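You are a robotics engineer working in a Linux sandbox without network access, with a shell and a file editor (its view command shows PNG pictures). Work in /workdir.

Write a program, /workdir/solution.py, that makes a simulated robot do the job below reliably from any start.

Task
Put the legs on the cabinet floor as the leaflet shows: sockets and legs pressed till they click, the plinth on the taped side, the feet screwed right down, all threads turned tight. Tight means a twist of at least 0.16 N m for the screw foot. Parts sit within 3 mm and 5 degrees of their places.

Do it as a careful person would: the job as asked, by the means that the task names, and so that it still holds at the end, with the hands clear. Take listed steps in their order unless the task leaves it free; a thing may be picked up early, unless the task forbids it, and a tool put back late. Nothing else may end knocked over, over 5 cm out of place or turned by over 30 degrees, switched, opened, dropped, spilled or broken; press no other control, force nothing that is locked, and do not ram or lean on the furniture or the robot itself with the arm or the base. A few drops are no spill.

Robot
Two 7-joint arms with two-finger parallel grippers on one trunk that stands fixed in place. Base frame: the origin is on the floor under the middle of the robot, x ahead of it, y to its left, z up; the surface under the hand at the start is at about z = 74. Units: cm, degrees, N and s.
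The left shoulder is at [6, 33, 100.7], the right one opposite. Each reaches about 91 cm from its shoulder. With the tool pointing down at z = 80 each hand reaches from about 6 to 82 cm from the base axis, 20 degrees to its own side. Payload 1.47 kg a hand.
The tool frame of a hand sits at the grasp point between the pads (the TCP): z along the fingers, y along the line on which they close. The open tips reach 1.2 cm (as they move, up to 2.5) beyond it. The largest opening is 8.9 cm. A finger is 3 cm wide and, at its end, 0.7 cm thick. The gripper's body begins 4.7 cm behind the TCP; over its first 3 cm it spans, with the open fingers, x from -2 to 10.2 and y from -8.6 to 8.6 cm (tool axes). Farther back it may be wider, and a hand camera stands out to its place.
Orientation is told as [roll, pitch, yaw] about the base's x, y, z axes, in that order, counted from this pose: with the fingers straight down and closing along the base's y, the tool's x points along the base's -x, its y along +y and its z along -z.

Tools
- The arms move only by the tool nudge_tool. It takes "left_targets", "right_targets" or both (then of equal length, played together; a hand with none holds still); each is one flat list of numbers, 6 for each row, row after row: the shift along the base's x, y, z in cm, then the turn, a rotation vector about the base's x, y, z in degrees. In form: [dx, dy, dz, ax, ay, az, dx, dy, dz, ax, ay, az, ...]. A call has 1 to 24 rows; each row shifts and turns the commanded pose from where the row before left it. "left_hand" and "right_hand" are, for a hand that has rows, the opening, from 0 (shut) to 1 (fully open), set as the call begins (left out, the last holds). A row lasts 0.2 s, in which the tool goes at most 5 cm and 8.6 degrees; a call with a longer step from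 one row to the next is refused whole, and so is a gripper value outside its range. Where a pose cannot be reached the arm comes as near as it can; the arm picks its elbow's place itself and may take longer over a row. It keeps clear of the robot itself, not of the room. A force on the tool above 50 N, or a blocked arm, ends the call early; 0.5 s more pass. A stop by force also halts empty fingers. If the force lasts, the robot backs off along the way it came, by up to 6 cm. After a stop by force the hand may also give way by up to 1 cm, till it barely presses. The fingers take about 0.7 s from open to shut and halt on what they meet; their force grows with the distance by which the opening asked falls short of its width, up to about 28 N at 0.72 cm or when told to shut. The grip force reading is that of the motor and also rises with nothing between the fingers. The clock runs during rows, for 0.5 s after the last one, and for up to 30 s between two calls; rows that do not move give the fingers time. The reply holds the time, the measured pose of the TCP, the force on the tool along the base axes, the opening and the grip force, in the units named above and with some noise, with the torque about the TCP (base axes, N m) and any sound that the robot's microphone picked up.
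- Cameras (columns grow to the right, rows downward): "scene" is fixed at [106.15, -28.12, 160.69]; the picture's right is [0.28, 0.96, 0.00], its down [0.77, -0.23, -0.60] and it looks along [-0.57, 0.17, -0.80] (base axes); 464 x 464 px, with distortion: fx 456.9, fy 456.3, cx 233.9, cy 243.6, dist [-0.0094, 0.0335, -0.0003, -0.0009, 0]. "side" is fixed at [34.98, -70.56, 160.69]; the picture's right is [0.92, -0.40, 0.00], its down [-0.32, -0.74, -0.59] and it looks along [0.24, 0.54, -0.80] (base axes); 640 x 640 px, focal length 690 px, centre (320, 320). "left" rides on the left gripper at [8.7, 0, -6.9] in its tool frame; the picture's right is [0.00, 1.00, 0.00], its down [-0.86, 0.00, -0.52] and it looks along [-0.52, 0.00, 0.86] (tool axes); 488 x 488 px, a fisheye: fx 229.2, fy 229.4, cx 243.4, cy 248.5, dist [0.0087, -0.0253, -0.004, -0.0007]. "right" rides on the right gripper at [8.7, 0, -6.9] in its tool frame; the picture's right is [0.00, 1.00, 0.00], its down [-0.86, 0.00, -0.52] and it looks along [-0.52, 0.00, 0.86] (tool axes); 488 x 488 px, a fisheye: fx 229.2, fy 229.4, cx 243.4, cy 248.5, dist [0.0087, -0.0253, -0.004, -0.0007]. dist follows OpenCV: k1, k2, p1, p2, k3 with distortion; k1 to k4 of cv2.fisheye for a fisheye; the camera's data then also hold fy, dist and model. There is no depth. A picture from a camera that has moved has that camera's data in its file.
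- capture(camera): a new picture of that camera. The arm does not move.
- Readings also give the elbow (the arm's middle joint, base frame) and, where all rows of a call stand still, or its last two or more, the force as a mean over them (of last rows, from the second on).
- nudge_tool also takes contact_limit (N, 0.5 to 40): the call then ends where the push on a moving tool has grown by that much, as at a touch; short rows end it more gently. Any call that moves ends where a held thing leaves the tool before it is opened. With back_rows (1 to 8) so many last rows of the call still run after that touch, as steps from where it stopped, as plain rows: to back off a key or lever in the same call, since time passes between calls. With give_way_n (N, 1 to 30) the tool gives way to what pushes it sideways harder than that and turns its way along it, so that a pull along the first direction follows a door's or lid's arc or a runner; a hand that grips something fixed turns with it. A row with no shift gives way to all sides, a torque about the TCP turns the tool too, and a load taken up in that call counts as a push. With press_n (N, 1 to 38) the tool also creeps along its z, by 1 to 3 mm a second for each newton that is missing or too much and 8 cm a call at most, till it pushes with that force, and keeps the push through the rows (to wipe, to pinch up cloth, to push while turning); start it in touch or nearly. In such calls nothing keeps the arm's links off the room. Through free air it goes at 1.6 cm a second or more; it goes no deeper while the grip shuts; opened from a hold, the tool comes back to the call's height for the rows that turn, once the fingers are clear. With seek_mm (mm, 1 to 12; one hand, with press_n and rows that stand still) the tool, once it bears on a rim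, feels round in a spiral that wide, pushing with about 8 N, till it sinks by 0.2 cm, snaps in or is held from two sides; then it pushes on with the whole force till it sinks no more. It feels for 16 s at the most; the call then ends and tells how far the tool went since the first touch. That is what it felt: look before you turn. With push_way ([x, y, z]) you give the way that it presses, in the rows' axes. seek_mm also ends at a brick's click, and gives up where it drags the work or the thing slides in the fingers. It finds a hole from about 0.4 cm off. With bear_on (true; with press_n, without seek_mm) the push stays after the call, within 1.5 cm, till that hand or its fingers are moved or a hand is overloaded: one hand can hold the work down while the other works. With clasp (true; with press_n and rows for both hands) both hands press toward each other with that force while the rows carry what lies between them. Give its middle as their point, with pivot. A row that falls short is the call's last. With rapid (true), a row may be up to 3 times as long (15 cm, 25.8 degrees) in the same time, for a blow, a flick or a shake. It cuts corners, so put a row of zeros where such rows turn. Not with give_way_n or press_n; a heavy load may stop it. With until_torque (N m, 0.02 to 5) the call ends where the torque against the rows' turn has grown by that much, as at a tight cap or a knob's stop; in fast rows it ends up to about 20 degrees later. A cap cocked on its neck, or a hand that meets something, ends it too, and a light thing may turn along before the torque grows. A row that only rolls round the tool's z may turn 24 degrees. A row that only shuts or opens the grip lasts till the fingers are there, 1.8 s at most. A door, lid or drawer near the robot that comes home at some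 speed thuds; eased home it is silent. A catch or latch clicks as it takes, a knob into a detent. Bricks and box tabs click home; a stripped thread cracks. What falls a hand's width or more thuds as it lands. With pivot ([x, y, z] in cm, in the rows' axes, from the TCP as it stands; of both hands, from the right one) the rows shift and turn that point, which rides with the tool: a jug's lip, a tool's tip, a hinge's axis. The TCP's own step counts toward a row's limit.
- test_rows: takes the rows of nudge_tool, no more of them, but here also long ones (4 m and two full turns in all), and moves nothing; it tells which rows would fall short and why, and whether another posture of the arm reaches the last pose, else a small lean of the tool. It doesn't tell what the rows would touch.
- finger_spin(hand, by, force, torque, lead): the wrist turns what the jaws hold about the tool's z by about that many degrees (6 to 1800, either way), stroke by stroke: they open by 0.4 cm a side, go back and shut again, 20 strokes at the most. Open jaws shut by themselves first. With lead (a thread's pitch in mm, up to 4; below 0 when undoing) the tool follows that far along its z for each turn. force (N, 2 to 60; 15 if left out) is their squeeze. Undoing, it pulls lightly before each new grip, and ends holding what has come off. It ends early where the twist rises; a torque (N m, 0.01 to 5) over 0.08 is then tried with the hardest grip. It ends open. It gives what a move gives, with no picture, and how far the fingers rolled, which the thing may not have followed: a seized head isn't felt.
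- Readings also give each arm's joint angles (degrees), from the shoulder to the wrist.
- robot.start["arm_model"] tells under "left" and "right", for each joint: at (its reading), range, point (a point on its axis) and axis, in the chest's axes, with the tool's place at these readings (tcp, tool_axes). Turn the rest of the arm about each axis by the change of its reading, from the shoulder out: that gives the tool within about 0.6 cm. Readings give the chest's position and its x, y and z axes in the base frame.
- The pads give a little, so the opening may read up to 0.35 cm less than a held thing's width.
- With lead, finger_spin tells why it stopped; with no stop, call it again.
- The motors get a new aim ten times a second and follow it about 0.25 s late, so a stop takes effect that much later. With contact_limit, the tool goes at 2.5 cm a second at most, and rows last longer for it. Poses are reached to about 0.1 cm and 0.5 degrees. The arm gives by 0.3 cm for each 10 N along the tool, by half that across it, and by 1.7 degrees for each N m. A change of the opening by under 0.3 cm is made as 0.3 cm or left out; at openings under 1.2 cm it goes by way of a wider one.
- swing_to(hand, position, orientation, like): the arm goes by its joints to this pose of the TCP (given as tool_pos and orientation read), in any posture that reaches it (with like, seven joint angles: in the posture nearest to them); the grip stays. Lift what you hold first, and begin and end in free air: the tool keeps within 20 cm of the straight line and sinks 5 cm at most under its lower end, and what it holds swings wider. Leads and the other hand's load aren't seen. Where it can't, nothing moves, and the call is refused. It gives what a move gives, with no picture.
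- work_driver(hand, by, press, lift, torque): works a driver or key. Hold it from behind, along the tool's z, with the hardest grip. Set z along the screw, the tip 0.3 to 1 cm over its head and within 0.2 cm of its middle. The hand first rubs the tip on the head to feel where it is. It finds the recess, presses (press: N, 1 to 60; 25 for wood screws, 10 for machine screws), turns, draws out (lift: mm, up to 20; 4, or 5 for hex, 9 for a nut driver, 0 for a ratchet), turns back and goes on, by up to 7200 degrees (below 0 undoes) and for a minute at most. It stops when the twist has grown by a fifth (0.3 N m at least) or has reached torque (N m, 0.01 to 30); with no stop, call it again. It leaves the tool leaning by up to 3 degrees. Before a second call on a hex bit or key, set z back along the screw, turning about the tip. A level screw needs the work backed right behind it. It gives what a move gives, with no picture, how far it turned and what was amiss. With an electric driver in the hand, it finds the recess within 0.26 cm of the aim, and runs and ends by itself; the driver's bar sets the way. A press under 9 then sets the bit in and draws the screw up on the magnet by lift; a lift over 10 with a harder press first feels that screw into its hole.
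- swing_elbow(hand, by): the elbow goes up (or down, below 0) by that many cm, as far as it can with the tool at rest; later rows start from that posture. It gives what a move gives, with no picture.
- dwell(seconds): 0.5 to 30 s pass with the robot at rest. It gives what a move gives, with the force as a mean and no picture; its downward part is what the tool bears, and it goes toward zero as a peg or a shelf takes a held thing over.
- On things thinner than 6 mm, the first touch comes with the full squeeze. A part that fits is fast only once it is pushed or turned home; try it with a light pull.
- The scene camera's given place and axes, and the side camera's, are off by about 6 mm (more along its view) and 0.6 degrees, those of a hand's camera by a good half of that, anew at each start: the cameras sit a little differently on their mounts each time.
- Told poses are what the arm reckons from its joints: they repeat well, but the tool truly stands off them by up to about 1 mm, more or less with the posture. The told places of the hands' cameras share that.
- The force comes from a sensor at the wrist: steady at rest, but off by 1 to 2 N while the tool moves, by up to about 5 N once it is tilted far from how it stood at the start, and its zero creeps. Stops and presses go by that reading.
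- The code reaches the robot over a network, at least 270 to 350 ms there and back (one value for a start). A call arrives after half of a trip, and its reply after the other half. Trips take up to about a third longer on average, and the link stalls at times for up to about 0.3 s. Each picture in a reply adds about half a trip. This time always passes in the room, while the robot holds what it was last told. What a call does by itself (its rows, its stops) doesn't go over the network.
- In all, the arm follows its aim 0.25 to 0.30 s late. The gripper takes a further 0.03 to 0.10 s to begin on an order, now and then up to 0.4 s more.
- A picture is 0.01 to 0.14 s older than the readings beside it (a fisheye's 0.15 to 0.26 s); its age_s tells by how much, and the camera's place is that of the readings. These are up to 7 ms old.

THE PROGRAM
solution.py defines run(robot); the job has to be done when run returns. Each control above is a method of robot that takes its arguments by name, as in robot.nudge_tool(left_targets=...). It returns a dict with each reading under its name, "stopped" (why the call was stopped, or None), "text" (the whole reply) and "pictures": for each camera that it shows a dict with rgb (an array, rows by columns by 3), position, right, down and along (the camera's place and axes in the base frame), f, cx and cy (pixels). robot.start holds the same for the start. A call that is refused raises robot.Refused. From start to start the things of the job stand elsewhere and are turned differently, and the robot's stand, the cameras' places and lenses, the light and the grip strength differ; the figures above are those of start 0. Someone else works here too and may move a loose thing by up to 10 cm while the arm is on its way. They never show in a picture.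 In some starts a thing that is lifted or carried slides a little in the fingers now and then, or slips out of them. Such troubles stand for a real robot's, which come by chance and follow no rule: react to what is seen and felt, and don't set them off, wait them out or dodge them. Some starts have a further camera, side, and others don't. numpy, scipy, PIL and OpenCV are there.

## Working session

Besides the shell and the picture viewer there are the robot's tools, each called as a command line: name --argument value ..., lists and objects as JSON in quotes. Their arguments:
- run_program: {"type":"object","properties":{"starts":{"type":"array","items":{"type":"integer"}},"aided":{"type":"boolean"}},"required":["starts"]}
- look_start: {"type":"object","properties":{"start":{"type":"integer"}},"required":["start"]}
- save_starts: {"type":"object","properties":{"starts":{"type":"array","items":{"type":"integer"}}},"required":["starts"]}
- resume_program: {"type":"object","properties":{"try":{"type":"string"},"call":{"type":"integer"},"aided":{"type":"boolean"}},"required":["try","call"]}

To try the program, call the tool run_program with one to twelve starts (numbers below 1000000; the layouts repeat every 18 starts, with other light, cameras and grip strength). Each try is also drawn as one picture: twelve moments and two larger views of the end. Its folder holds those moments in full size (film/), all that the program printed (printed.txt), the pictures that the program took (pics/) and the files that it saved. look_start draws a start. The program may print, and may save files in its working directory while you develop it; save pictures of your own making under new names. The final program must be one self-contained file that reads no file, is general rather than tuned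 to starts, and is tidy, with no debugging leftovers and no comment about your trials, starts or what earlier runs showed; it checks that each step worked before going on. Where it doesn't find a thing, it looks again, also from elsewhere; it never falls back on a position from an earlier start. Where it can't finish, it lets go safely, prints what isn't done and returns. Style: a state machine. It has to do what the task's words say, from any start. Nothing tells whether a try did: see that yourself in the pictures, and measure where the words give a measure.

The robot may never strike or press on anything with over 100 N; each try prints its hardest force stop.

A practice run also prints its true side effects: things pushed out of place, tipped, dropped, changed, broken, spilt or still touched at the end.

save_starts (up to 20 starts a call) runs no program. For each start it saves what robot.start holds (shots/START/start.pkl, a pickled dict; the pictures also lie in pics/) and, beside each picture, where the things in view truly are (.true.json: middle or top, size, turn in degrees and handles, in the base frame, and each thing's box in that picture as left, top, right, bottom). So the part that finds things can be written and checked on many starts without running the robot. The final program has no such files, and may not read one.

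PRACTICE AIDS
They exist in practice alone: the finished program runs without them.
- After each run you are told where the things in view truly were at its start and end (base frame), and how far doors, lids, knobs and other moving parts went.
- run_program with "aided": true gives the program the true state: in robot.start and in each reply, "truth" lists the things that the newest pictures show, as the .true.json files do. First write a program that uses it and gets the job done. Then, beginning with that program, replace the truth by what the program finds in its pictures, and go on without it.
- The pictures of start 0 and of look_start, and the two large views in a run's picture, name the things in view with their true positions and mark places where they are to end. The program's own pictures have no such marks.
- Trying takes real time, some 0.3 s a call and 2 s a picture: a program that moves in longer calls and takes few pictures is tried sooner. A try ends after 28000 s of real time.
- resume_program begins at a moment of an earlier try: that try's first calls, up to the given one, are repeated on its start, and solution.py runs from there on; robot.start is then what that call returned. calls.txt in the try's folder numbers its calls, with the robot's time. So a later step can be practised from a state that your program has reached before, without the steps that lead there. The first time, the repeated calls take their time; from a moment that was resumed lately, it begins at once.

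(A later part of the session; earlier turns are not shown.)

View /workdir/dev/v/a.png

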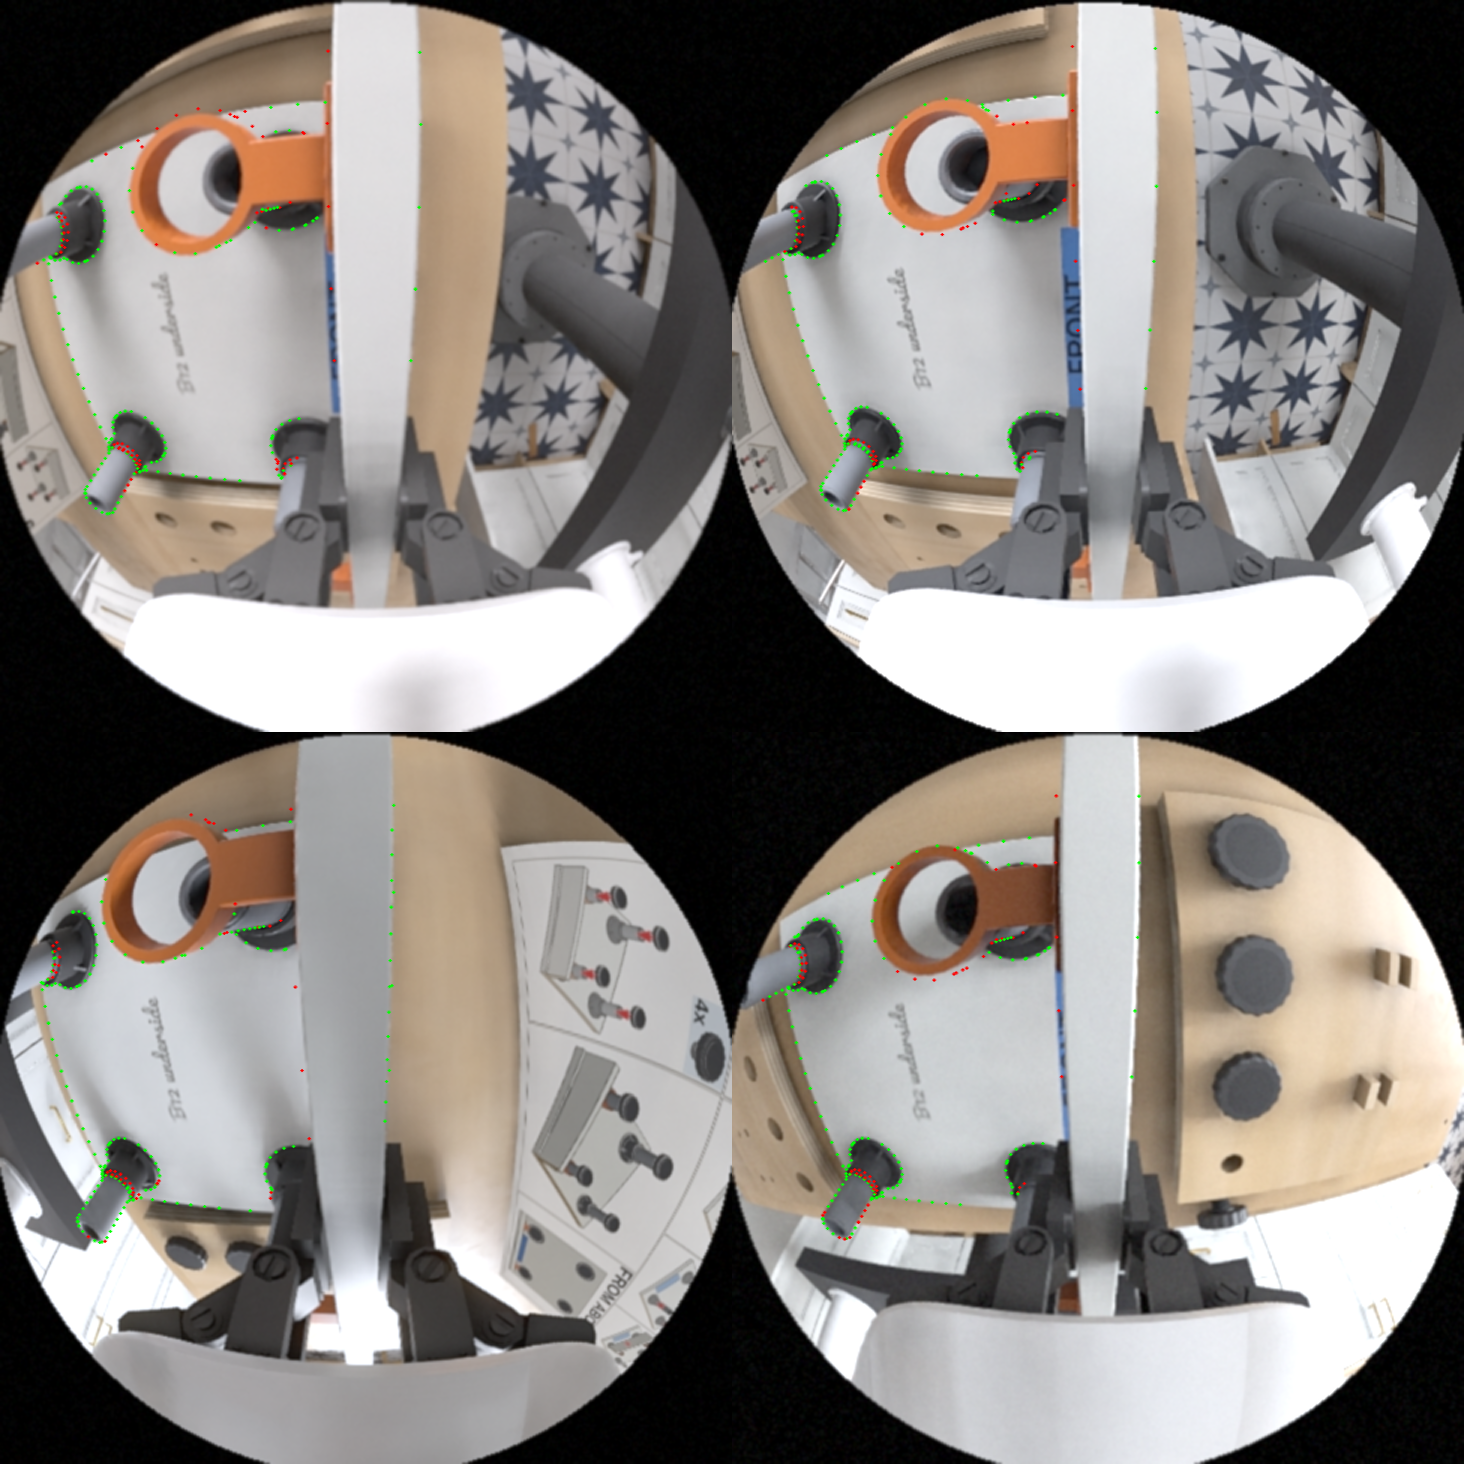

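```bash
cd /workdir; wc -l dev/src/*.py dev/log.py; cat dev/build.sh; cat dev/ed.py; cat dev/log.py
```

```text
  184 dev/src/10_geometry.py
  163 dev/src/20_models.py
  280 dev/src/30_camera.py
  282 dev/src/40_finding.py
  216 dev/src/50_arms.py
  242 dev/src/60_planning.py
  156 dev/src/70_bench.py
  462 dev/src/80_job.py
   77 dev/log.py
 2062 total
#!/bin/bash
# usage: dev/build.sh [extra files appended]
cd /workdir
python - "$@" <<'P'
import sys,glob
fs=sorted(glob.glob('dev/src/*.py'))
open('dev/sol.py','w').write('\n\n\n'.join(open(f).read().strip('\n') for f in fs)+'\n')
if sys.argv[1:]!=['-n']:
    open('solution.py','w').write('\n\n\n'.join(open(f).read().strip('\n') for f in fs+sys.argv[1:])+'\n')
P
def sub(f,a,b):
    import glob
    f=glob.glob(f'/workdir/dev/src/{f}*.py')[0] if not f.endswith('.py') else f
    s=open(f).read(); assert s.count(a)==1,(f,a[:60],s.count(a)); open(f,'w').write(s.replace(a,b))
def between(f,a,z,b):
    """replace from the start of a up to (not including) z"""
    import glob
    f=glob.glob(f'/workdir/dev/src/{f}*.py')[0] if not f.endswith('.py') else f
    s=open(f).read(); assert s.count(a)==1,(f,a[:60],s.count(a)); i=s.index(a); j=s.index(z,i+1) if z else len(s); open(f,'w').write(s[:i]+b+s[j:])
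import pickle, time, traceback, os
CAP = 2700; _LOG = []; _VIEWS = []
def _p(p): return '(%.2f %.2f %.2f y%.1f t%.1f)' % (*p[:3, 3], yaw_of(p) / DEG, np.linalg.norm(tilt_of(p[:3, 2])) / DEG)
def _t(p):
    y, t = yaw_and_tilt(p); return '[%.2f %.2f %.2f y%.0f l%.0f]' % (*p[:3, 3], y / DEG, np.linalg.norm(t) / DEG)
_out = open('trace.txt', 'w')
def _w(*a): print(*a, file=_out, flush=True)
_call = Link.call
def _logged(self, control, **kw):
    try:
        r = _call(self, control, **kw)
    except self.robot.Refused as e:
        _w('      REFUSED', control, str(e)[:200]); raise
    self.n = getattr(self, 'n', 0) + 1
    if 'truth' in r and r['truth']: self.truth = r['truth']
    side = kw.get('hand') or kw.get('camera') or ('left' if 'left_targets' in kw else 'right' if 'right_targets' in kw else getattr(self, 'side', 'left'))
    self.side = side
    ex = [l[:170] for l in r['text'].split('\n') if l and not l.startswith(('left_', 'right_', 'chest', 'clock', 'left joints', 'right joints', 'stopped in row'))]
    opts = ' '.join(f'{k[:7]}={round(v, 2) if isinstance(v, float) else v}' for k, v in kw.items() if not k.endswith('targets') and k not in ('hand', 'position', 'orientation', 'like', 'push_way'))
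    rows = len(kw.get(side + '_targets', ())) // 6
    if 'left_tool_pos' in r:
        _w('    ', self.n, r['clock'], side[0], control[:5], rows, opts, r[side + '_tool_pos'], r[side + '_orientation'], 'F', r[side + '_force'], 'T', r[side + '_torque'], 'w', r[side + '_width'], 'q', [round(q) for q in r[side + '_joint angles']], r['stopped'] or '', *ex)
    elif control == 'test_rows':
        if 'fall short' in r['text']: _w('    ', self.n, 'test', r['text'][:400].replace('\n', ' | '))
    return r
Link.call = _logged
_KINDS = {'leg socket': SOCKET, 'cabinet leg': LEG, 'screw foot': FOOT, 'plinth board': PLINTH, 'cabinet floor panel': PANEL}
_MID = {SOCKET: (0, 0, 0.85), LEG: (0, 0, 3.9), FOOT: (0, 0, 1.6), PLINTH: (0, 2.8, 3.4), PANEL: (0, 0, -0.9)}
def _err(job, th):
    c = carry(th.pose, _MID[th.kind]); T = [t for t in getattr(job.link, 'truth', []) if _KINDS.get(t['name']) is th.kind]
    if not T: return ''
    t = min(T, key=lambda t: math.dist(t['centre'], c))
    return 'err %s true yaw %s tilt %s' % (np.round(c - t['centre'], 2), t['yaw'], t['tilt'])
def _wrap_state(name):
    f = getattr(Job, name)
    def g(self, *a):
        t = time.time(); _w('==', name, 'call', getattr(self.link, 'n', 0), 'clock', self.link.reply['clock'])
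        self.state = name
        if (self.link.reply['clock'] > CAP or self.setbacks > 11) and name != 'finish': print('CAPPED'); self.setbacks = 99; return self.finish
        try:
            return f(self, *a)
        except Trouble as e:
            _w('  TROUBLE', e); raise
        finally:
            m = self.move
            if name == 'choose' and m: _w('  move', m.start.part.kind.name, m.arm.side, 'cost %.1f' % m.cost, 'site', m.end.site, _p(m.start.part.pose), _t(m.pick), _t(m.place), '%.1fs' % (time.time() - t))
            if name == 'take_stock':
                _w('  stock %.1fs' % (time.time() - t), 'missing', [k.name for k in self.bench.missing()])
                for th in self.bench.things: _w('    ', th.kind.name, _p(th.pose))
            if name in ('choose', 'recover', 'finish'):
                pickle.dump(_VIEWS, open('views.pkl', 'wb'))
    g.__name__ = name
    setattr(Job, name, g)
for _n in 'find_panel calibrate survey take_stock choose pick carry aim set_down insert push_home retry press reach_foot tighten leave_foot recover inspect finish put_back'.split():
    if hasattr(Job, _n): _wrap_state(_n)
_look = Job.look
def _looked(self, arm):
    global _JOB
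    _JOB = self
    v = _look(self, arm)
    _VIEWS.append(dict(tag=self.state, n=self.link.n, side=arm.side, pic=v.picture, tool=arm.pose, width=arm.width, truth=getattr(self.link, 'truth', None),
                       other=self.arms[arm.side == 'left'].pose, mount=arm.camera.mount, held=self.held,
                       part=self.bench.things.index(self.move.start.part) if self.move and self.move.start.part in self.bench.things else None,
                       things=[(t.kind.name, t.pose) for t in self.bench.things], fitted=[(k.name, s, (k, s) in self.bench.home) for k, s in self.bench.fitted]))
    _w('   view', len(_VIEWS) - 1)
    return v
Job.look = _looked
_fit = fit
def fit(things, views, others, slack, *a, **k):
    b = things[0].pose; s = _fit(things, views, others, slack, *a, **k)
    if '_JOB' in globals() and _JOB.state in ('pick', 'aim', 'press', 'reach_foot', 'inspect', 'insert') and things[0].kind in _MID:
        _w('   fit', things[0].kind.name, '%.2f' % s, _p(things[0].pose), 'moved', np.round(things[0].pose[:3, 3] - b[:3, 3], 2), np.round(turn_between(b, things[0].pose) / DEG, 1), _err(_JOB, things[0]))
    return s
_setback = Job.setback
def _sb(self, what, state):
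    _w('  SETBACK', what); print(getattr(self.link, 'n', 0), end=' '); return _setback(self, what, state)
Job.setback = _sb
```

```bash
cd /workdir; cat dev/src/80_job.py
```

```text
# --------------------------------------------------------------------------
# The job, as a state machine
# --------------------------------------------------------------------------

SAFE_HEIGHT = 87.5
MOST_SETBACKS = 24

# Where a hand looks from: ahead and outward of the panel's middle, height, roll and lean in degrees.
PANEL_LOOKS = [(0, 0, 102, -130, 0), (0, 0, 91, -90, 0), (0, 0, 91, 0, 25), (0, 0, 91, 120, 0)]
TABLE_LOOKS = [(-8, 28, 97, 120, 0), (8, 30, 97, 60, 0), (8, 30, 97, -60, 0), (-8, 30, 97, -120, 0)]
WIDER_LOOKS = [(-16, 10, 97, -60, 0), (-14, 42, 99, 0, 0), (14, 46, 99, 110, 10), (22, 22, 99, -110, 20)]
SEARCH_LOOKS = [(-6, 4, 106, 120, 0), (4, 22, 106, 0, 10), (4, 4, 106, -120, 0)]
FINAL_LOOKS = [(-6, 16, 95, 110, 0), (6, 16, 95, -110, 0), (0, 0, 93, 0, 20)]
MIDDLE_OF_TABLE = np.array((56.0, 0.0))

# How far above its rest a part first meets the rim that it has to pass, and how far it may slide while pushed.
LEAD_INS = {SOCKET: 1.1, LEG: 2.4, PLINTH: 4.2, FOOT: 0.45}
SLIDES = {SOCKET: 1.6, LEG: 0.5, PLINTH: 0.5, FOOT: 0.5}
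PUSHES = {SOCKET: 40, LEG: 40, PLINTH: 8, FOOT: 25}
CLICKING = (SOCKET, LEG)
SEATED = 0.25

# What is tried in turn where a part meets the rim: turns of a socket in degrees; shifts and turns of the plinth.
SOCKET_TRIES = (0, 0, 5, -5)
PLINTH_TRIES = [(0, 0, 0), (0.25, 0, 0), (-0.25, 0, 0), (0, 0.25, 0), (0, -0.25, 0), (0, 0, 1.4), (0, 0, -1.4),
                (0.35, 0.3, 0), (-0.35, 0.3, 0), (0.35, -0.3, 0), (-0.35, -0.3, 0)]

# Twists of a foot in N m: it runs free below the first, is tight from the second, and at its stop from the third.
FREE_TWIST, TIGHT_TWIST, STOP_TWIST = 0.12, 0.2, 0.36


class Job:
    """Each state is a method that does one step and gives the next state."""

    def __init__(self, robot):
        self.link = Link(robot)
        self.arms = [Arm(self.link, side) for side in ("left", "right")]
        self.bench = Bench()
        self.parked, self.gauged = set(), set()
        self.failures = []
        self.setbacks = self.attempts = self.blind_surveys = self.clicks_before = 0
        self.move = self.held = self.origin = self.goal = self.key = self.turning = None

    def run(self):
        state = self.find_panel
        while state:
            try:
                state = state()
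            except (Trouble, self.link.robot.Refused) as trouble:
                state = self.setback(trouble, self.recover)

    def setback(self, what, state):
        print("Setback:", what)
        self.setbacks += 1
        return state if self.setbacks < MOST_SETBACKS else self.finish

    # ---- Getting about and looking

    def park(self, arm):
        if arm not in self.parked:
            self.go(arm, arm.rolled_pose((44, 47 * arm.outward, 103), -arm.outward * 100 * DEG), WIDEST)
            arm.regain_posture()
            self.parked.add(arm)

    def travel(self, arm, goal, width):
        for other in self.arms:
            if other is not arm:
                self.park(other)
        self.parked.discard(arm)
        self.go(arm, goal, width)

    def way(self, arm, start, goal, width):
        if self.held is None:
            return route(arm, start, goal, obstacles_of(self.bench.things), width)
        load = carry(self.held, skin(self.move.part.kind.shapes, 1.0))
        return route(arm, start, goal, obstacles_of(self.bench.apart_from(self.move.part)), self.move.grasp.width, load)

    def go(self, arm, goal, width):
        """Takes the hand to the goal by a free way; a width of None leaves the grip as it is."""
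        poses = self.way(arm, arm.aim, goal, width)
        if not arm.can_follow(poses) and self.held is None:
            arm.follow(self.way(arm, arm.aim, arm.rolled_pose((46, 30 * arm.outward, 104), arm.roll(goal)), width))
            arm.regain_posture()
            poses = self.way(arm, arm.aim, goal, width)
        if not arm.can_follow(poses):
            self.failures.append((arm, goal))
            raise Trouble(f"the {arm.side} arm cannot get there")
        arm.follow(poses, width)

    def screens(self, arm):
        return [shape for other in self.arms if other is not arm for shape in other.shapes]

    def look(self, arm):
        return arm.picture(self.screens(arm))

    def follow_panel(self, view):
        """Finds the panel in the view.  Gives its motion since it was last seen."""
        before = self.bench.panel.pose
        if not self.bench.track_panel([view]):
            raise Trouble("the panel is not where it was")
        return self.bench.panel.pose @ inverse(before)

    def tour(self, looks, middle=None):
        """Views of both hands from round the panel's middle."""
        views = []
        middle = self.bench.panel.pose[:2, 3] if middle is None else middle
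        for arm in sorted(self.arms, key=lambda arm: arm in self.parked):
            for ahead, outward, height, roll, lean in looks:
                way = middle + (ahead, outward * arm.outward) - arm.shoulder[:2]
                place = arm.shoulder[:2] + unit(way) * np.clip(np.linalg.norm(way), 32, 66)
                try:
                    self.travel(arm, arm.rolled_pose((*place, height), roll * arm.outward * DEG, lean * DEG), WIDEST)
                except Trouble as trouble:
                    print("A look is left out:", trouble)
                    continue
                views.append(self.look(arm))
        return views

    # ---- States: taking in the bench

    def find_panel(self):
        views = [arm.view_of(self.link.robot.start, self.screens(arm)) for arm in self.arms] * (self.setbacks == 0)
        self.bench.panel = find_panel(views) if views else None
        if not self.bench.panel:
            views += self.tour(SEARCH_LOOKS, MIDDLE_OF_TABLE)
            self.bench.panel = find_panel(views)
        if not self.bench.panel:
            return self.setback("the panel is not in sight", self.find_panel if self.setbacks < 2 else self.finish)
        self.bench.leaflet = find_leaflet(views, self.bench.panel)
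        return self.calibrate

    def calibrate(self):
        bench = self.bench
        views = self.tour(PANEL_LOOKS + TABLE_LOOKS)
        calibrate([arm.camera for arm in self.arms], bench.panel, views, [])
        if agreement([bench.panel], views) < 0.7:
            return self.setback("the views of the panel do not agree", self.find_panel)
        bench.leaflet = find_leaflet(views, bench.panel) or bench.leaflet
        return self.take_stock(views)

    def survey(self):
        views = self.tour(PANEL_LOOKS[1:] + TABLE_LOOKS)
        if not self.bench.track_panel(views):
            return self.setback("the panel is not where it was", self.survey)
        return self.take_stock(views)

    def take_stock(self, views):
        self.bench.take_stock(views)
        if self.bench.missing():
            self.bench.take_stock(views + self.tour(WIDER_LOOKS))
        return self.choose

    def choose(self):
        bench = self.bench
        self.key = next((key for key in bench.fitted if key not in bench.home), None)
        if self.key:
            return self.reach_foot if self.key[0] is FOOT else self.press
        kind = bench.due_kind()
        if not kind:
            return self.inspect
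        self.move, self.attempts = bench.next_move(self.arms, kind, self.failures), 0
        if self.move:
            self.blind_surveys = 0
            return self.pick
        self.blind_surveys += 1
        return self.setback(f"no {kind.name} can be taken", self.survey if self.blind_surveys < 3 else self.finish)

    # ---- Holding a part

    def is_holding(self):
        return self.held is not None and abs(self.move.arm.width - self.move.grasp.width) < 0.3

    def check_hold(self):
        if not self.is_holding():
            raise Trouble(f"the {self.move.part.kind.name} is not in the fingers")

    def over(self, tool):
        return shifted(tool, Z * max(HOVER, LEAD_INS[self.move.part.kind] + 2.2))

    def height(self):
        """How far the held part is above its place."""
        return self.move.arm.pose[2, 3] - self.move.place[2, 3]

    def has_clicked(self):
        return self.link.clicks > self.clicks_before

    def lift_off(self):
        """Lifts the held part a little.  If something holds it back, puts it down again and tells so."""
        arm, low = self.move.arm, self.move.arm.aim
        rise = arm.line(Z * 1.4, 0.5)
        arm.follow(rise + rise[-1:] * 2)
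        if arm.force[2] > -3.3:
            return True
        arm.follow(arm.line(low[:3, 3] - arm.aim[:3, 3], 0.5))
        return False

    def lower(self, depth):
        self.move.arm.touch_down(depth, 2.5, 0.15)
        self.let_go()

    def let_go(self):
        arm = self.move.arm
        self.held = None
        arm.set_width(self.move.grasp.opening)
        arm.follow(arm.line(Z * HOVER, 1.7))

    # ---- States: moving one part

    def pick(self):
        move, arm, part, bench = self.move, self.move.arm, self.move.part, self.bench
        offset = inverse(part.pose) @ move.pick
        self.travel(arm, shifted(move.pick, Z * max(HOVER, SAFE_HEIGHT - move.pick[2, 3])), move.grasp.opening)
        if not bench.confirm(part, [self.look(arm)]):
            return self.setback(f"the {part.kind.name} is not where it was", self.survey)
        move.pick = part.pose @ offset
        arm.follow(paced([arm.aim, shifted(move.pick, Z * HOVER)]))
        if arm.touch_down(HOVER, 5):
            self.failures.append((arm, move.pick))
            raise Trouble(f"the fingers met something over the {part.kind.name}")
        self.held, self.origin = inverse(offset), part.pose
        self.goal = inverse(bench.panel.pose) @ move.place @ self.held
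        onward = self.way(arm, self.over(move.pick), self.over(move.place), None)
        if not arm.can_follow([self.over(move.pick)] + onward + [move.place]):
            self.failures.append((arm, move.place))
            self.let_go()
            return self.setback(f"the {arm.side} arm could not bring the {part.kind.name}", self.choose)
        arm.tare()
        arm.set_width(0)
        if not (self.is_holding() and self.lift_off()):
            self.failures.append((arm, move.pick))
            self.let_go()
            return self.setback(f"the fingers could not take the {part.kind.name}", self.survey)
        arm.follow(arm.line(Z * 1.2, 0.6) + paced([shifted(arm.aim, Z * 1.2), self.over(move.pick)]))
        return self.carry

    def carry(self):
        self.go(self.move.arm, self.over(self.move.place), None)
        return self.aim

    def aim(self):
        """Sees how the part sits in the fingers and where the panel is, and corrects the place by both."""
        move, arm, part, bench = self.move, self.move.arm, self.move.part, self.bench
        view = self.look(arm)
        self.check_hold()
        part.pose = arm.pose @ self.held
        fit_in_hand(part, arm.pose, view, shapes_of(bench.apart_from(part)), self.attempts > 0)
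        self.held = inverse(arm.pose) @ part.pose
        self.follow_panel(view)
        twist = flat_pose(0, 0, 0, SOCKET_TRIES[self.attempts] * DEG * (part.kind is SOCKET))
        move.place = bench.panel.pose @ self.goal @ twist @ inverse(self.held)
        if gap(move.place, arm.aim) > 1.5:
            return self.carry
        return self.set_down if move.end.site is None else self.insert

    def set_down(self):
        move, arm = self.move, self.move.arm
        arm.follow(paced([arm.aim, self.over(move.place), shifted(move.place, Z * 1.2)]))
        move.part.pose = move.place @ self.held
        self.lower(1.8)
        return self.choose

    def insert(self):
        """Lowers the part onto its site, feeling round for the way in where it meets the rim."""
        move, arm, kind = self.move, self.move.arm, self.move.part.kind
        above = shifted(move.place, Z * (LEAD_INS[kind] + 1.0))
        self.clicks_before = self.link.clicks
        arm.follow(paced([arm.aim, self.over(move.place), above]) + [above] * 2)
        arm.tare()
        is_in = self.feel_for_legs() if kind is PLINTH else self.feel_for_hole(LEAD_INS[kind])
        self.check_hold()
        return self.push_home if is_in or self.has_clicked() else self.retry

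    def feel_for_hole(self, lead_in):
        arm = self.move.arm
        if not arm.touch_down(lead_in + 2.0, 6, 0.25) or not self.is_holding():
            return False
        return self.height() < 0.55 * lead_in or arm.seek() or self.height() < 0.55 * lead_in

    def feel_for_legs(self):
        """Lowers the plinth lightly, at one small offset after another, until both rings pass the legs' tops."""
        move, arm, lead_in = self.move, self.move.arm, LEAD_INS[PLINTH]
        rings = move.place @ self.held @ pose_of(Y * RING_OFFSET)
        for x, y, yaw in PLINTH_TRIES:
            place = rings @ flat_pose(x, y, 0, yaw * DEG) @ inverse(rings) @ move.place
            clear = min(max(self.height(), lead_in) + 0.5, lead_in + 1.6)
            arm.follow(paced([arm.aim, shifted(arm.aim, Z * (clear - self.height())), shifted(place, Z * clear)]))
            arm.touch_down(clear - lead_in + 1.3, 3, 0.13)
            if self.height() < lead_in - 1.0:
                arm.touch_down(lead_in, 7, 0.25)
                return True
        return False

    def push_home(self):
        move, arm, kind = self.move, self.move.arm, self.move.part.kind
        if kind is not FOOT and not self.has_clicked():
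            arm.bear_down(PUSHES[kind], move.place[2, 3] - SLIDES[kind])
        if kind in CLICKING and not self.has_clicked() and (kind is SOCKET or self.height() > 1.2):
            return self.retry
        is_home = self.has_clicked() if kind in CLICKING else kind is PLINTH and abs(self.height()) < SEATED
        self.bench.note_fitted(move.part, move.end.site, is_home)
        self.let_go()
        return self.choose

    def retry(self):
        move, arm = self.move, self.move.arm
        self.check_hold()
        if not self.lift_off():
            self.bench.note_fitted(move.part, move.end.site, False)
            self.let_go()
            return self.choose
        arm.follow(arm.line(Z * (self.over(move.place)[2, 3] - arm.aim[2, 3]), 1.0))
        self.attempts += 1
        return self.setback(f"the {move.part.kind.name} missed its place",
                            self.aim if self.attempts < len(SOCKET_TRIES) else self.put_back)

    def put_back(self):
        """Sets the held part down where it was taken or, failing that, where it is."""
        move, arm = self.move, self.move.arm
        self.failures.append((arm, move.place))
        try:
            if self.lift_off():
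                self.go(arm, self.over(self.origin @ inverse(self.held)), None)
        except Trouble as trouble:
            print("It cannot be taken back:", trouble)
        self.lower(arm.aim[2, 3] - TABLE_TOP)
        return self.survey if self.setbacks < MOST_SETBACKS else self.finish

    def press(self):
        """Presses a fitted part home with the fingertips on its top, and so gauges its height."""
        bench, (kind, _), part = self.bench, self.key, self.bench.fitted[self.key]
        arm, width, tool = best_touch(self.arms, part, obstacles_of(bench.apart_from(part)), self.failures)
        self.travel(arm, shifted(tool, Z * (HOVER + LEAD_INS[kind])), width)
        tool = self.follow_panel(self.look(arm)) @ tool
        self.clicks_before, start = self.link.clicks, LEAD_INS[kind] + 1.0
        arm.follow(paced([arm.aim, shifted(tool, Z * start)]) + [shifted(tool, Z * start)] * 2)
        arm.tare()
        if not arm.touch_down(start + 0.8, 3, 0.2):
            del bench.fitted[self.key]
            raise Trouble(f"the {kind.name} is not on its site")
        arm.bear_down(PUSHES[kind], tool[2, 3] - 0.8)
        rise = arm.pose[2, 3] - tool[2, 3]
        arm.follow(arm.line(Z * HOVER, 1.7))
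        if self.has_clicked() or rise < SEATED:
            bench.home.add(self.key)
            self.gauged.add(self.key)
            return self.choose
        if kind is not FOOT:
            bench.loosen(self.key, rise)
        return self.setback(f"the {kind.name} does not go home", self.choose)

    # ---- States: screwing a foot down

    def thread_left(self):
        return self.turning.foot.pose[2, 3] - self.bench.seat(*self.key)[2, 3]

    def reach_foot(self):
        bench, foot = self.bench, self.bench.fitted[self.key]
        turning = self.turning = best_turning(self.arms, foot, obstacles_of(bench.apart_from(foot)), self.failures)
        arm = turning.arm
        self.travel(arm, shifted(foot.pose @ turning.start, Z * HOVER), turning.grasp.opening)
        self.follow_panel(self.look(arm))
        arm.follow(paced([arm.aim, shifted(foot.pose @ turning.start, Z * HOVER)]))
        if arm.touch_down(HOVER, 5):
            raise Trouble("the fingers met something over the foot")
        while turning.stroke > 60 * DEG and not arm.can_follow(turning.arc(turning.stroke, STROKE_STEP)):
            turning.stroke -= 2 * STROKE_STEP
        turning.is_snug = self.thread_left() < 0.15
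        return self.grip_foot

    def grip_foot(self):
        turning, arm = self.turning, self.turning.arm
        if turning.total > 2 * math.pi * (THREAD_LENGTH / THREAD_PITCH + 2):
            raise Trouble("a foot does not get tight")
        arm.tare()
        arm.set_width(0)
        if abs(arm.width - turning.grasp.width) > 0.3:
            raise Trouble("the foot is not in the fingers")
        return self.tighten if turning.is_snug else self.stroke

    def stroke(self):
        """Turns the foot with a light push, following it down its thread, until the stroke ends or the twist rises."""
        turning, arm, start = self.turning, self.turning.arm, self.turning.arm.aim
        sink = min(max(self.thread_left(), 0), turning.stroke / (2 * math.pi) * THREAD_PITCH)
        stop = arm.nudge(turning.arc(turning.stroke, 8 * DEG, sink + 0.1), until_torque=0.15)
        turning.angle = min(turning.stroke, (0.2 - turn_between(start, arm.aim)[2]) % (2 * math.pi) - 0.2)
        turning.foot.pose = shifted(turning.foot.pose, -Z * sink * turning.angle / turning.stroke)
        turning.is_snug = bool(stop)
        return self.tighten if stop else self.return_stroke

    def tighten(self):
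        """Turns on in small steps until the foot is at its stop, or is tight and takes the panel along."""
        turning, arm, twists = self.turning, self.turning.arm, []
        while turning.is_snug and turning.angle < turning.stroke + 6 * DEG:
            turning.angle += 1.5 * DEG
            arm.follow([turned(arm.aim, -Z * 1.5 * DEG, turning.foot.pose[:3, 3])] * 3)
            twists.append(arm.twist)
            if twists[-1] > STOP_TWIST or (len(twists) > 24 and min(twists[-24:]) > TIGHT_TWIST):
                return self.leave_foot
            turning.is_snug = len(twists) < 6 or max(twists[-4:]) > FREE_TWIST
        return self.return_stroke

    def return_stroke(self):
        turning, arm = self.turning, self.turning.arm
        is_upright = arm.aim[2, 2] < -0.999
        arm.follow([arm.aim] * 2 + turning.arc(0, (20 if is_upright else 8) * DEG), turning.grasp.opening, rapid=is_upright)
        turning.total, turning.angle = turning.total + turning.angle, 0.0
        return self.grip_foot

    def leave_foot(self):
        """Lets go of the tight foot.  It is gauged unless it has been turned down the whole of its thread."""
        turning, arm = self.turning, self.turning.arm
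        arm.set_width(turning.grasp.opening)
        arm.follow(arm.line(Z * HOVER, 1.7))
        turning.foot.pose = self.bench.seat(*self.key)
        if (turning.total + turning.angle) / (2 * math.pi) * THREAD_PITCH < THREAD_LENGTH - 0.15:
            return self.press
        self.bench.home.add(self.key)
        return self.choose

    # ---- States: setbacks and the end

    def recover(self):
        for arm in self.arms:
            arm.aim = arm.pose
        if self.is_holding():
            return self.put_back
        self.held = None
        for arm in self.arms:
            if arm not in self.parked:
                arm.set_width(min(WIDEST, arm.width + 1.2))
                arm.follow(arm.line(Z * max(1.0, 93 - arm.aim[2, 3]), 2))
        return self.survey if self.bench.panel else self.find_panel

    def inspect(self):
        """Looks whether every part is on its site, and whether the feet and the plinth are right down."""
        bench, views = self.bench, self.tour(FINAL_LOOKS)
        if not bench.track_panel(views):
            return self.setback("the panel is not where it was", self.survey)
        for key, part in bench.fitted.items():
            score, rise = bench.sighting(part, views)
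            if score < GONE:
                return self.setback(f"a {part.kind.name} is not on its site", self.survey)
            if part.kind not in CLICKING and rise > SEATED and key not in self.gauged:
                bench.home.discard(key)
        return self.setback("a part stands too high", self.choose) if bench.undone() else self.finish

    def finish(self):
        try:
            if self.is_holding():
                return self.put_back()
            self.held = None
            for arm in self.arms:
                self.park(arm)
        except (Trouble, self.link.robot.Refused) as trouble:
            print("The hands could not be cleared:", trouble)
        undone = self.bench.undone()
        print("Not fitted home: " + ", ".join(undone) if undone else "The job is done.")
        return None


def run(robot):
    Job(robot).run()
```

```bash
cd /workdir; cat dev/src/50_arms.py
```

```text
# --------------------------------------------------------------------------
# The arms
# --------------------------------------------------------------------------

WRIST_BACK, WRIST_SIDE, FULL_STRETCH = 24.7, 7.6, 64.9
MOST_ROWS = 24


class Trouble(Exception):
    """A step did not go as planned."""


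def tool_pose(place, yaw, tilt=(0, 0, 0)):
    """The tool turned from straight down, first about the vertical and then by the tilt."""
    return pose_of(place, turn(np.asarray(tilt, float)) @ turn(Z * yaw) @ DOWNWARD)


def yaw_and_tilt(tool):
    tilt = tilt_of(-tool[:3, 2])
    return yaw_of(turn(-tilt) @ tool[:3, :3] @ DOWNWARD), tilt


class Arm:
    """One arm.  It keeps the commanded pose, from which the robot counts its rows."""

    def __init__(self, link, side):
        self.link, self.side = link, side
        self.outward = 1 if side == "left" else -1
        chest = pose_of(link.reply["chest position"], np.array(link.reply["chest axes"]).T)
        self.shoulder = carry(chest, link.robot.start["arm_model"][side]["point"][0])
        self.aim = self.pose
        self.camera = Camera()
        self.force_zero = self.torque_zero = np.zeros(3)

    def reading(self, name):
        return np.array(self.link.reply[f"{self.side}_{name}"], float)

    @property
    def pose(self):
        axes = Rotation.from_euler("xyz", self.reading("orientation"), degrees=True).as_matrix()
        return pose_of(self.reading("tool_pos"), axes @ DOWNWARD)

    @property
    def width(self):
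        return float(self.reading("width"))

    def stretch(self, tools):
        """The distance from the shoulder to the wrist for these tool poses."""
        way = tools[..., :3, 3] - WRIST_BACK * tools[..., :3, 2] - self.shoulder
        along = (way * tools[..., :3, 2]).sum(axis=-1)
        across = np.sqrt(np.maximum((way ** 2).sum(axis=-1) - along ** 2, 0))
        return np.hypot(along, across - WRIST_SIDE)

    def bearing(self, tools):
        way = tools[..., :3, 3] - WRIST_BACK * tools[..., :3, 2] - self.shoulder
        return np.arctan2(way[..., 1], way[..., 0])

    def roll(self, tools):
        """About the last joint's angle: zero with the camera on the side away from the shoulder."""
        camera, up = tools[..., :3, 0], -tools[..., :3, 2]
        level = camera - camera[..., 2:] / np.maximum(1 + up[..., 2:], 1e-6) * (up + Z)
        return wrap(np.arctan2(level[..., 1], level[..., 0]) - self.bearing(tools))

    def strain(self, tools):
        """How awkward these tool poses are for the arm; infinite for those that it cannot take."""
        stretch = np.maximum(self.stretch(tools), self.stretch(tools + np.outer(np.eye(4)[2], np.eye(4)[3]) * 4))
        lean = np.arccos(np.clip(-tools[..., 2, 2], -1, 1)) / DEG
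        bearing, roll = self.bearing(tools), np.abs(self.roll(tools)) / DEG
        aside = np.abs(tools[..., 1, 2] * np.cos(bearing) - tools[..., 0, 2] * np.sin(bearing))
        strain = (lean / 25) ** 2 + (np.maximum(stretch - 60, 0) / 3) ** 2 + (roll / 140) ** 8 + (1.5 * aside) ** 2
        return np.where((stretch < FULL_STRETCH - 0.8) & (lean < 56) & (roll < 165 - 50 * aside), strain, np.inf)

    def within_reach(self, tool, margin=0.5):
        """The pose, drawn toward the shoulder as far as need be."""
        while self.stretch(tool) > FULL_STRETCH - margin:
            tool = shifted(tool, turn(Z * self.bearing(tool)) @ X * -0.2)
        return tool

    def rolled_pose(self, place, roll, lean=0.0):
        """The tool at a place with this roll, its body leaning toward the shoulder."""
        bearing = self.bearing(tool_pose(place, 0))
        return tool_pose(place, bearing + math.pi + roll, turn(Z * bearing) @ Y * -lean)

    def regain_posture(self):
        """Swings the elbow up and outward, where the joints are far from their limits; the tool stays."""
        angles = Rotation.from_matrix(self.aim[:3, :3] @ DOWNWARD).as_euler("xyz", degrees=True)
        last = self.outward * self.roll(self.aim) / DEG + 20
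        try:
            self.link.call("swing_to", hand=self.side, position=self.aim[:3, 3].tolist(), orientation=angles.tolist(),
                           like=[-75.0, 25.0, 50.0, 115.0, -20.0, 80.0, float(last)])
        except self.link.robot.Refused:
            return
        self.aim = self.pose

    def sweep(self, start, end, is_present=False):
        """Poses from start to end on a straight line, rolling the way that the wrist allows."""
        (yaw, tilt), (end_yaw, end_tilt) = yaw_and_tilt(start), yaw_and_tilt(end)
        roll = self.roll(start)
        if is_present:
            joint = self.outward * self.reading("joint angles")[6] * DEG
            roll = joint + wrap(roll - joint) if abs(roll) > 2 else roll
        spin = self.bearing(end) + self.roll(end) - self.bearing(start) - roll
        shift = end[:3, 3] - start[:3, 3]
        angle = abs(spin) + np.linalg.norm(end_tilt - tilt)
        count = max(1, math.ceil(max(np.linalg.norm(shift) / 3.5, angle / (8 * DEG))))
        return [tool_pose(start[:3, 3] + shift * part, yaw + spin * part, tilt + (end_tilt - tilt) * part)
                for part in np.arange(1, count + 1) / count]

    def rows(self, poses):
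        """Rounded steps from the aim through the poses, each of which makes up for the rounding before it."""
        rows, pose = [], self.aim
        for goal in poses:
            shift, spin = (goal[:3, 3] - pose[:3, 3]).round(2), (turn_between(pose, goal) / DEG).round(1)
            pose = pose_of(pose[:3, 3] + shift, turn(spin * DEG) @ pose[:3, :3])
            rows += shift.tolist() + spin.tolist()
        return rows

    def can_follow(self, poses):
        picks = np.unique(np.linspace(0, len(poses) - 1, MOST_ROWS).round().astype(int))
        try:
            reply = self.link.call("test_rows", **{self.side + "_targets": self.rows([poses[i] for i in picks])})
        except self.link.robot.Refused:
            return False
        return "fall short" not in reply["text"]

    def nudge(self, poses, width=None, **options):
        """Sets the opening and goes through the poses.  Tells why it stopped, or None."""
        if width is not None:
            options[self.side + "_hand"] = min(1.0, width / WIDEST)
        for first in range(0, len(poses), MOST_ROWS):
            batch = poses[first:first + MOST_ROWS]
            reply = self.link.call("nudge_tool", **{self.side + "_targets": self.rows(batch)}, **options)
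            options.pop(self.side + "_hand", None)
            stop = reply["stopped"] or ("out of reach" if "out of reach" in reply["text"] else None)
            self.aim = self.pose if stop else batch[-1]
            if stop:
                return stop
        return None

    def follow(self, poses, width=None, **options):
        """Goes through the poses in free air."""
        stop = self.nudge(poses, width, **options)
        if stop:
            raise Trouble(f"the {self.side} arm stopped: {stop}")

    def line(self, shift, step):
        count = max(1, math.ceil(np.linalg.norm(shift) / step))
        return [shifted(self.aim, shift * (row + 1) / count) for row in range(count)]

    def picture(self, screens):
        """A view taken at rest; the own gripper and the screens hide part of it."""
        self.link.call("dwell", seconds=0.5)
        if math.dist(self.aim[:3, 3], self.pose[:3, 3]) > 0.2 or np.linalg.norm(turn_between(self.aim, self.pose)) > DEG:
            self.aim = self.pose
        return self.view_of(self.link.call("capture", camera=self.side), screens)

    def view_of(self, reply, screens):
        own = [shape.at(self.pose) for shape in finger_shapes(self.width) + PALM]
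        return View(reply["pictures"][self.side], self.camera, own + screens)

    @property
    def shapes(self):
        return [shape.at(self.pose) for shape in finger_shapes(self.width) + PALM + WRIST]

    def set_width(self, width):
        self.nudge([self.aim] * 3, width)

    def touch_down(self, depth, force, step=0.4):
        """Lowers the tool by the depth at most.  Tells whether it touched something."""
        step = max(step, depth / MOST_ROWS + 1e-6)
        return self.nudge(self.line(-Z * depth, step), contact_limit=force) is not None

    def seek(self):
        """Feels round for the hole under the held part.  Tells whether the part sank into it."""
        stop = self.nudge([self.aim] * 3, press_n=12, seek_mm=4, push_way=[0, 0, -1])
        self.aim = self.pose
        return "sank" in str(stop)

    def tare(self):
        self.force_zero, self.torque_zero = self.reading("force"), self.reading("torque")

    @property
    def force(self):
        return self.reading("force") - self.force_zero

    @property
    def twist(self):
        """The clockwise torque that the tool exerts about the vertical."""
        return (self.reading("torque") - self.torque_zero)[2]

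    def bear_down(self, force, floor):
        """Pushes straight down, giving way to the sides, until a click, this force or this height.  Then eases off."""
        clicks = self.link.clicks
        for _ in range(14):
            if self.link.clicks > clicks or self.force[2] > force or self.pose[2, 3] < floor:
                break
            aside, down = np.clip(0.035 * self.force[:2], -0.3, 0.3), min(0.6, (force + 4 - self.force[2]) / 30)
            if self.nudge([shifted(self.aim, (*aside, -down))] * 3):
                break
        self.nudge(paced([self.aim, self.pose]) + [self.pose] * 2)


class Link:
    """The robot's controls, with its latest readings and the clicks that it has heard."""

    def __init__(self, robot):
        self.robot = robot
        self.reply = robot.start
        self.clicks = 0

    def call(self, control, **arguments):
        reply = getattr(self.robot, control)(**arguments)
        if "left_tool_pos" in reply:
            self.reply = reply
        self.clicks += "snap" in str(reply.get("heard"))
        return reply
```

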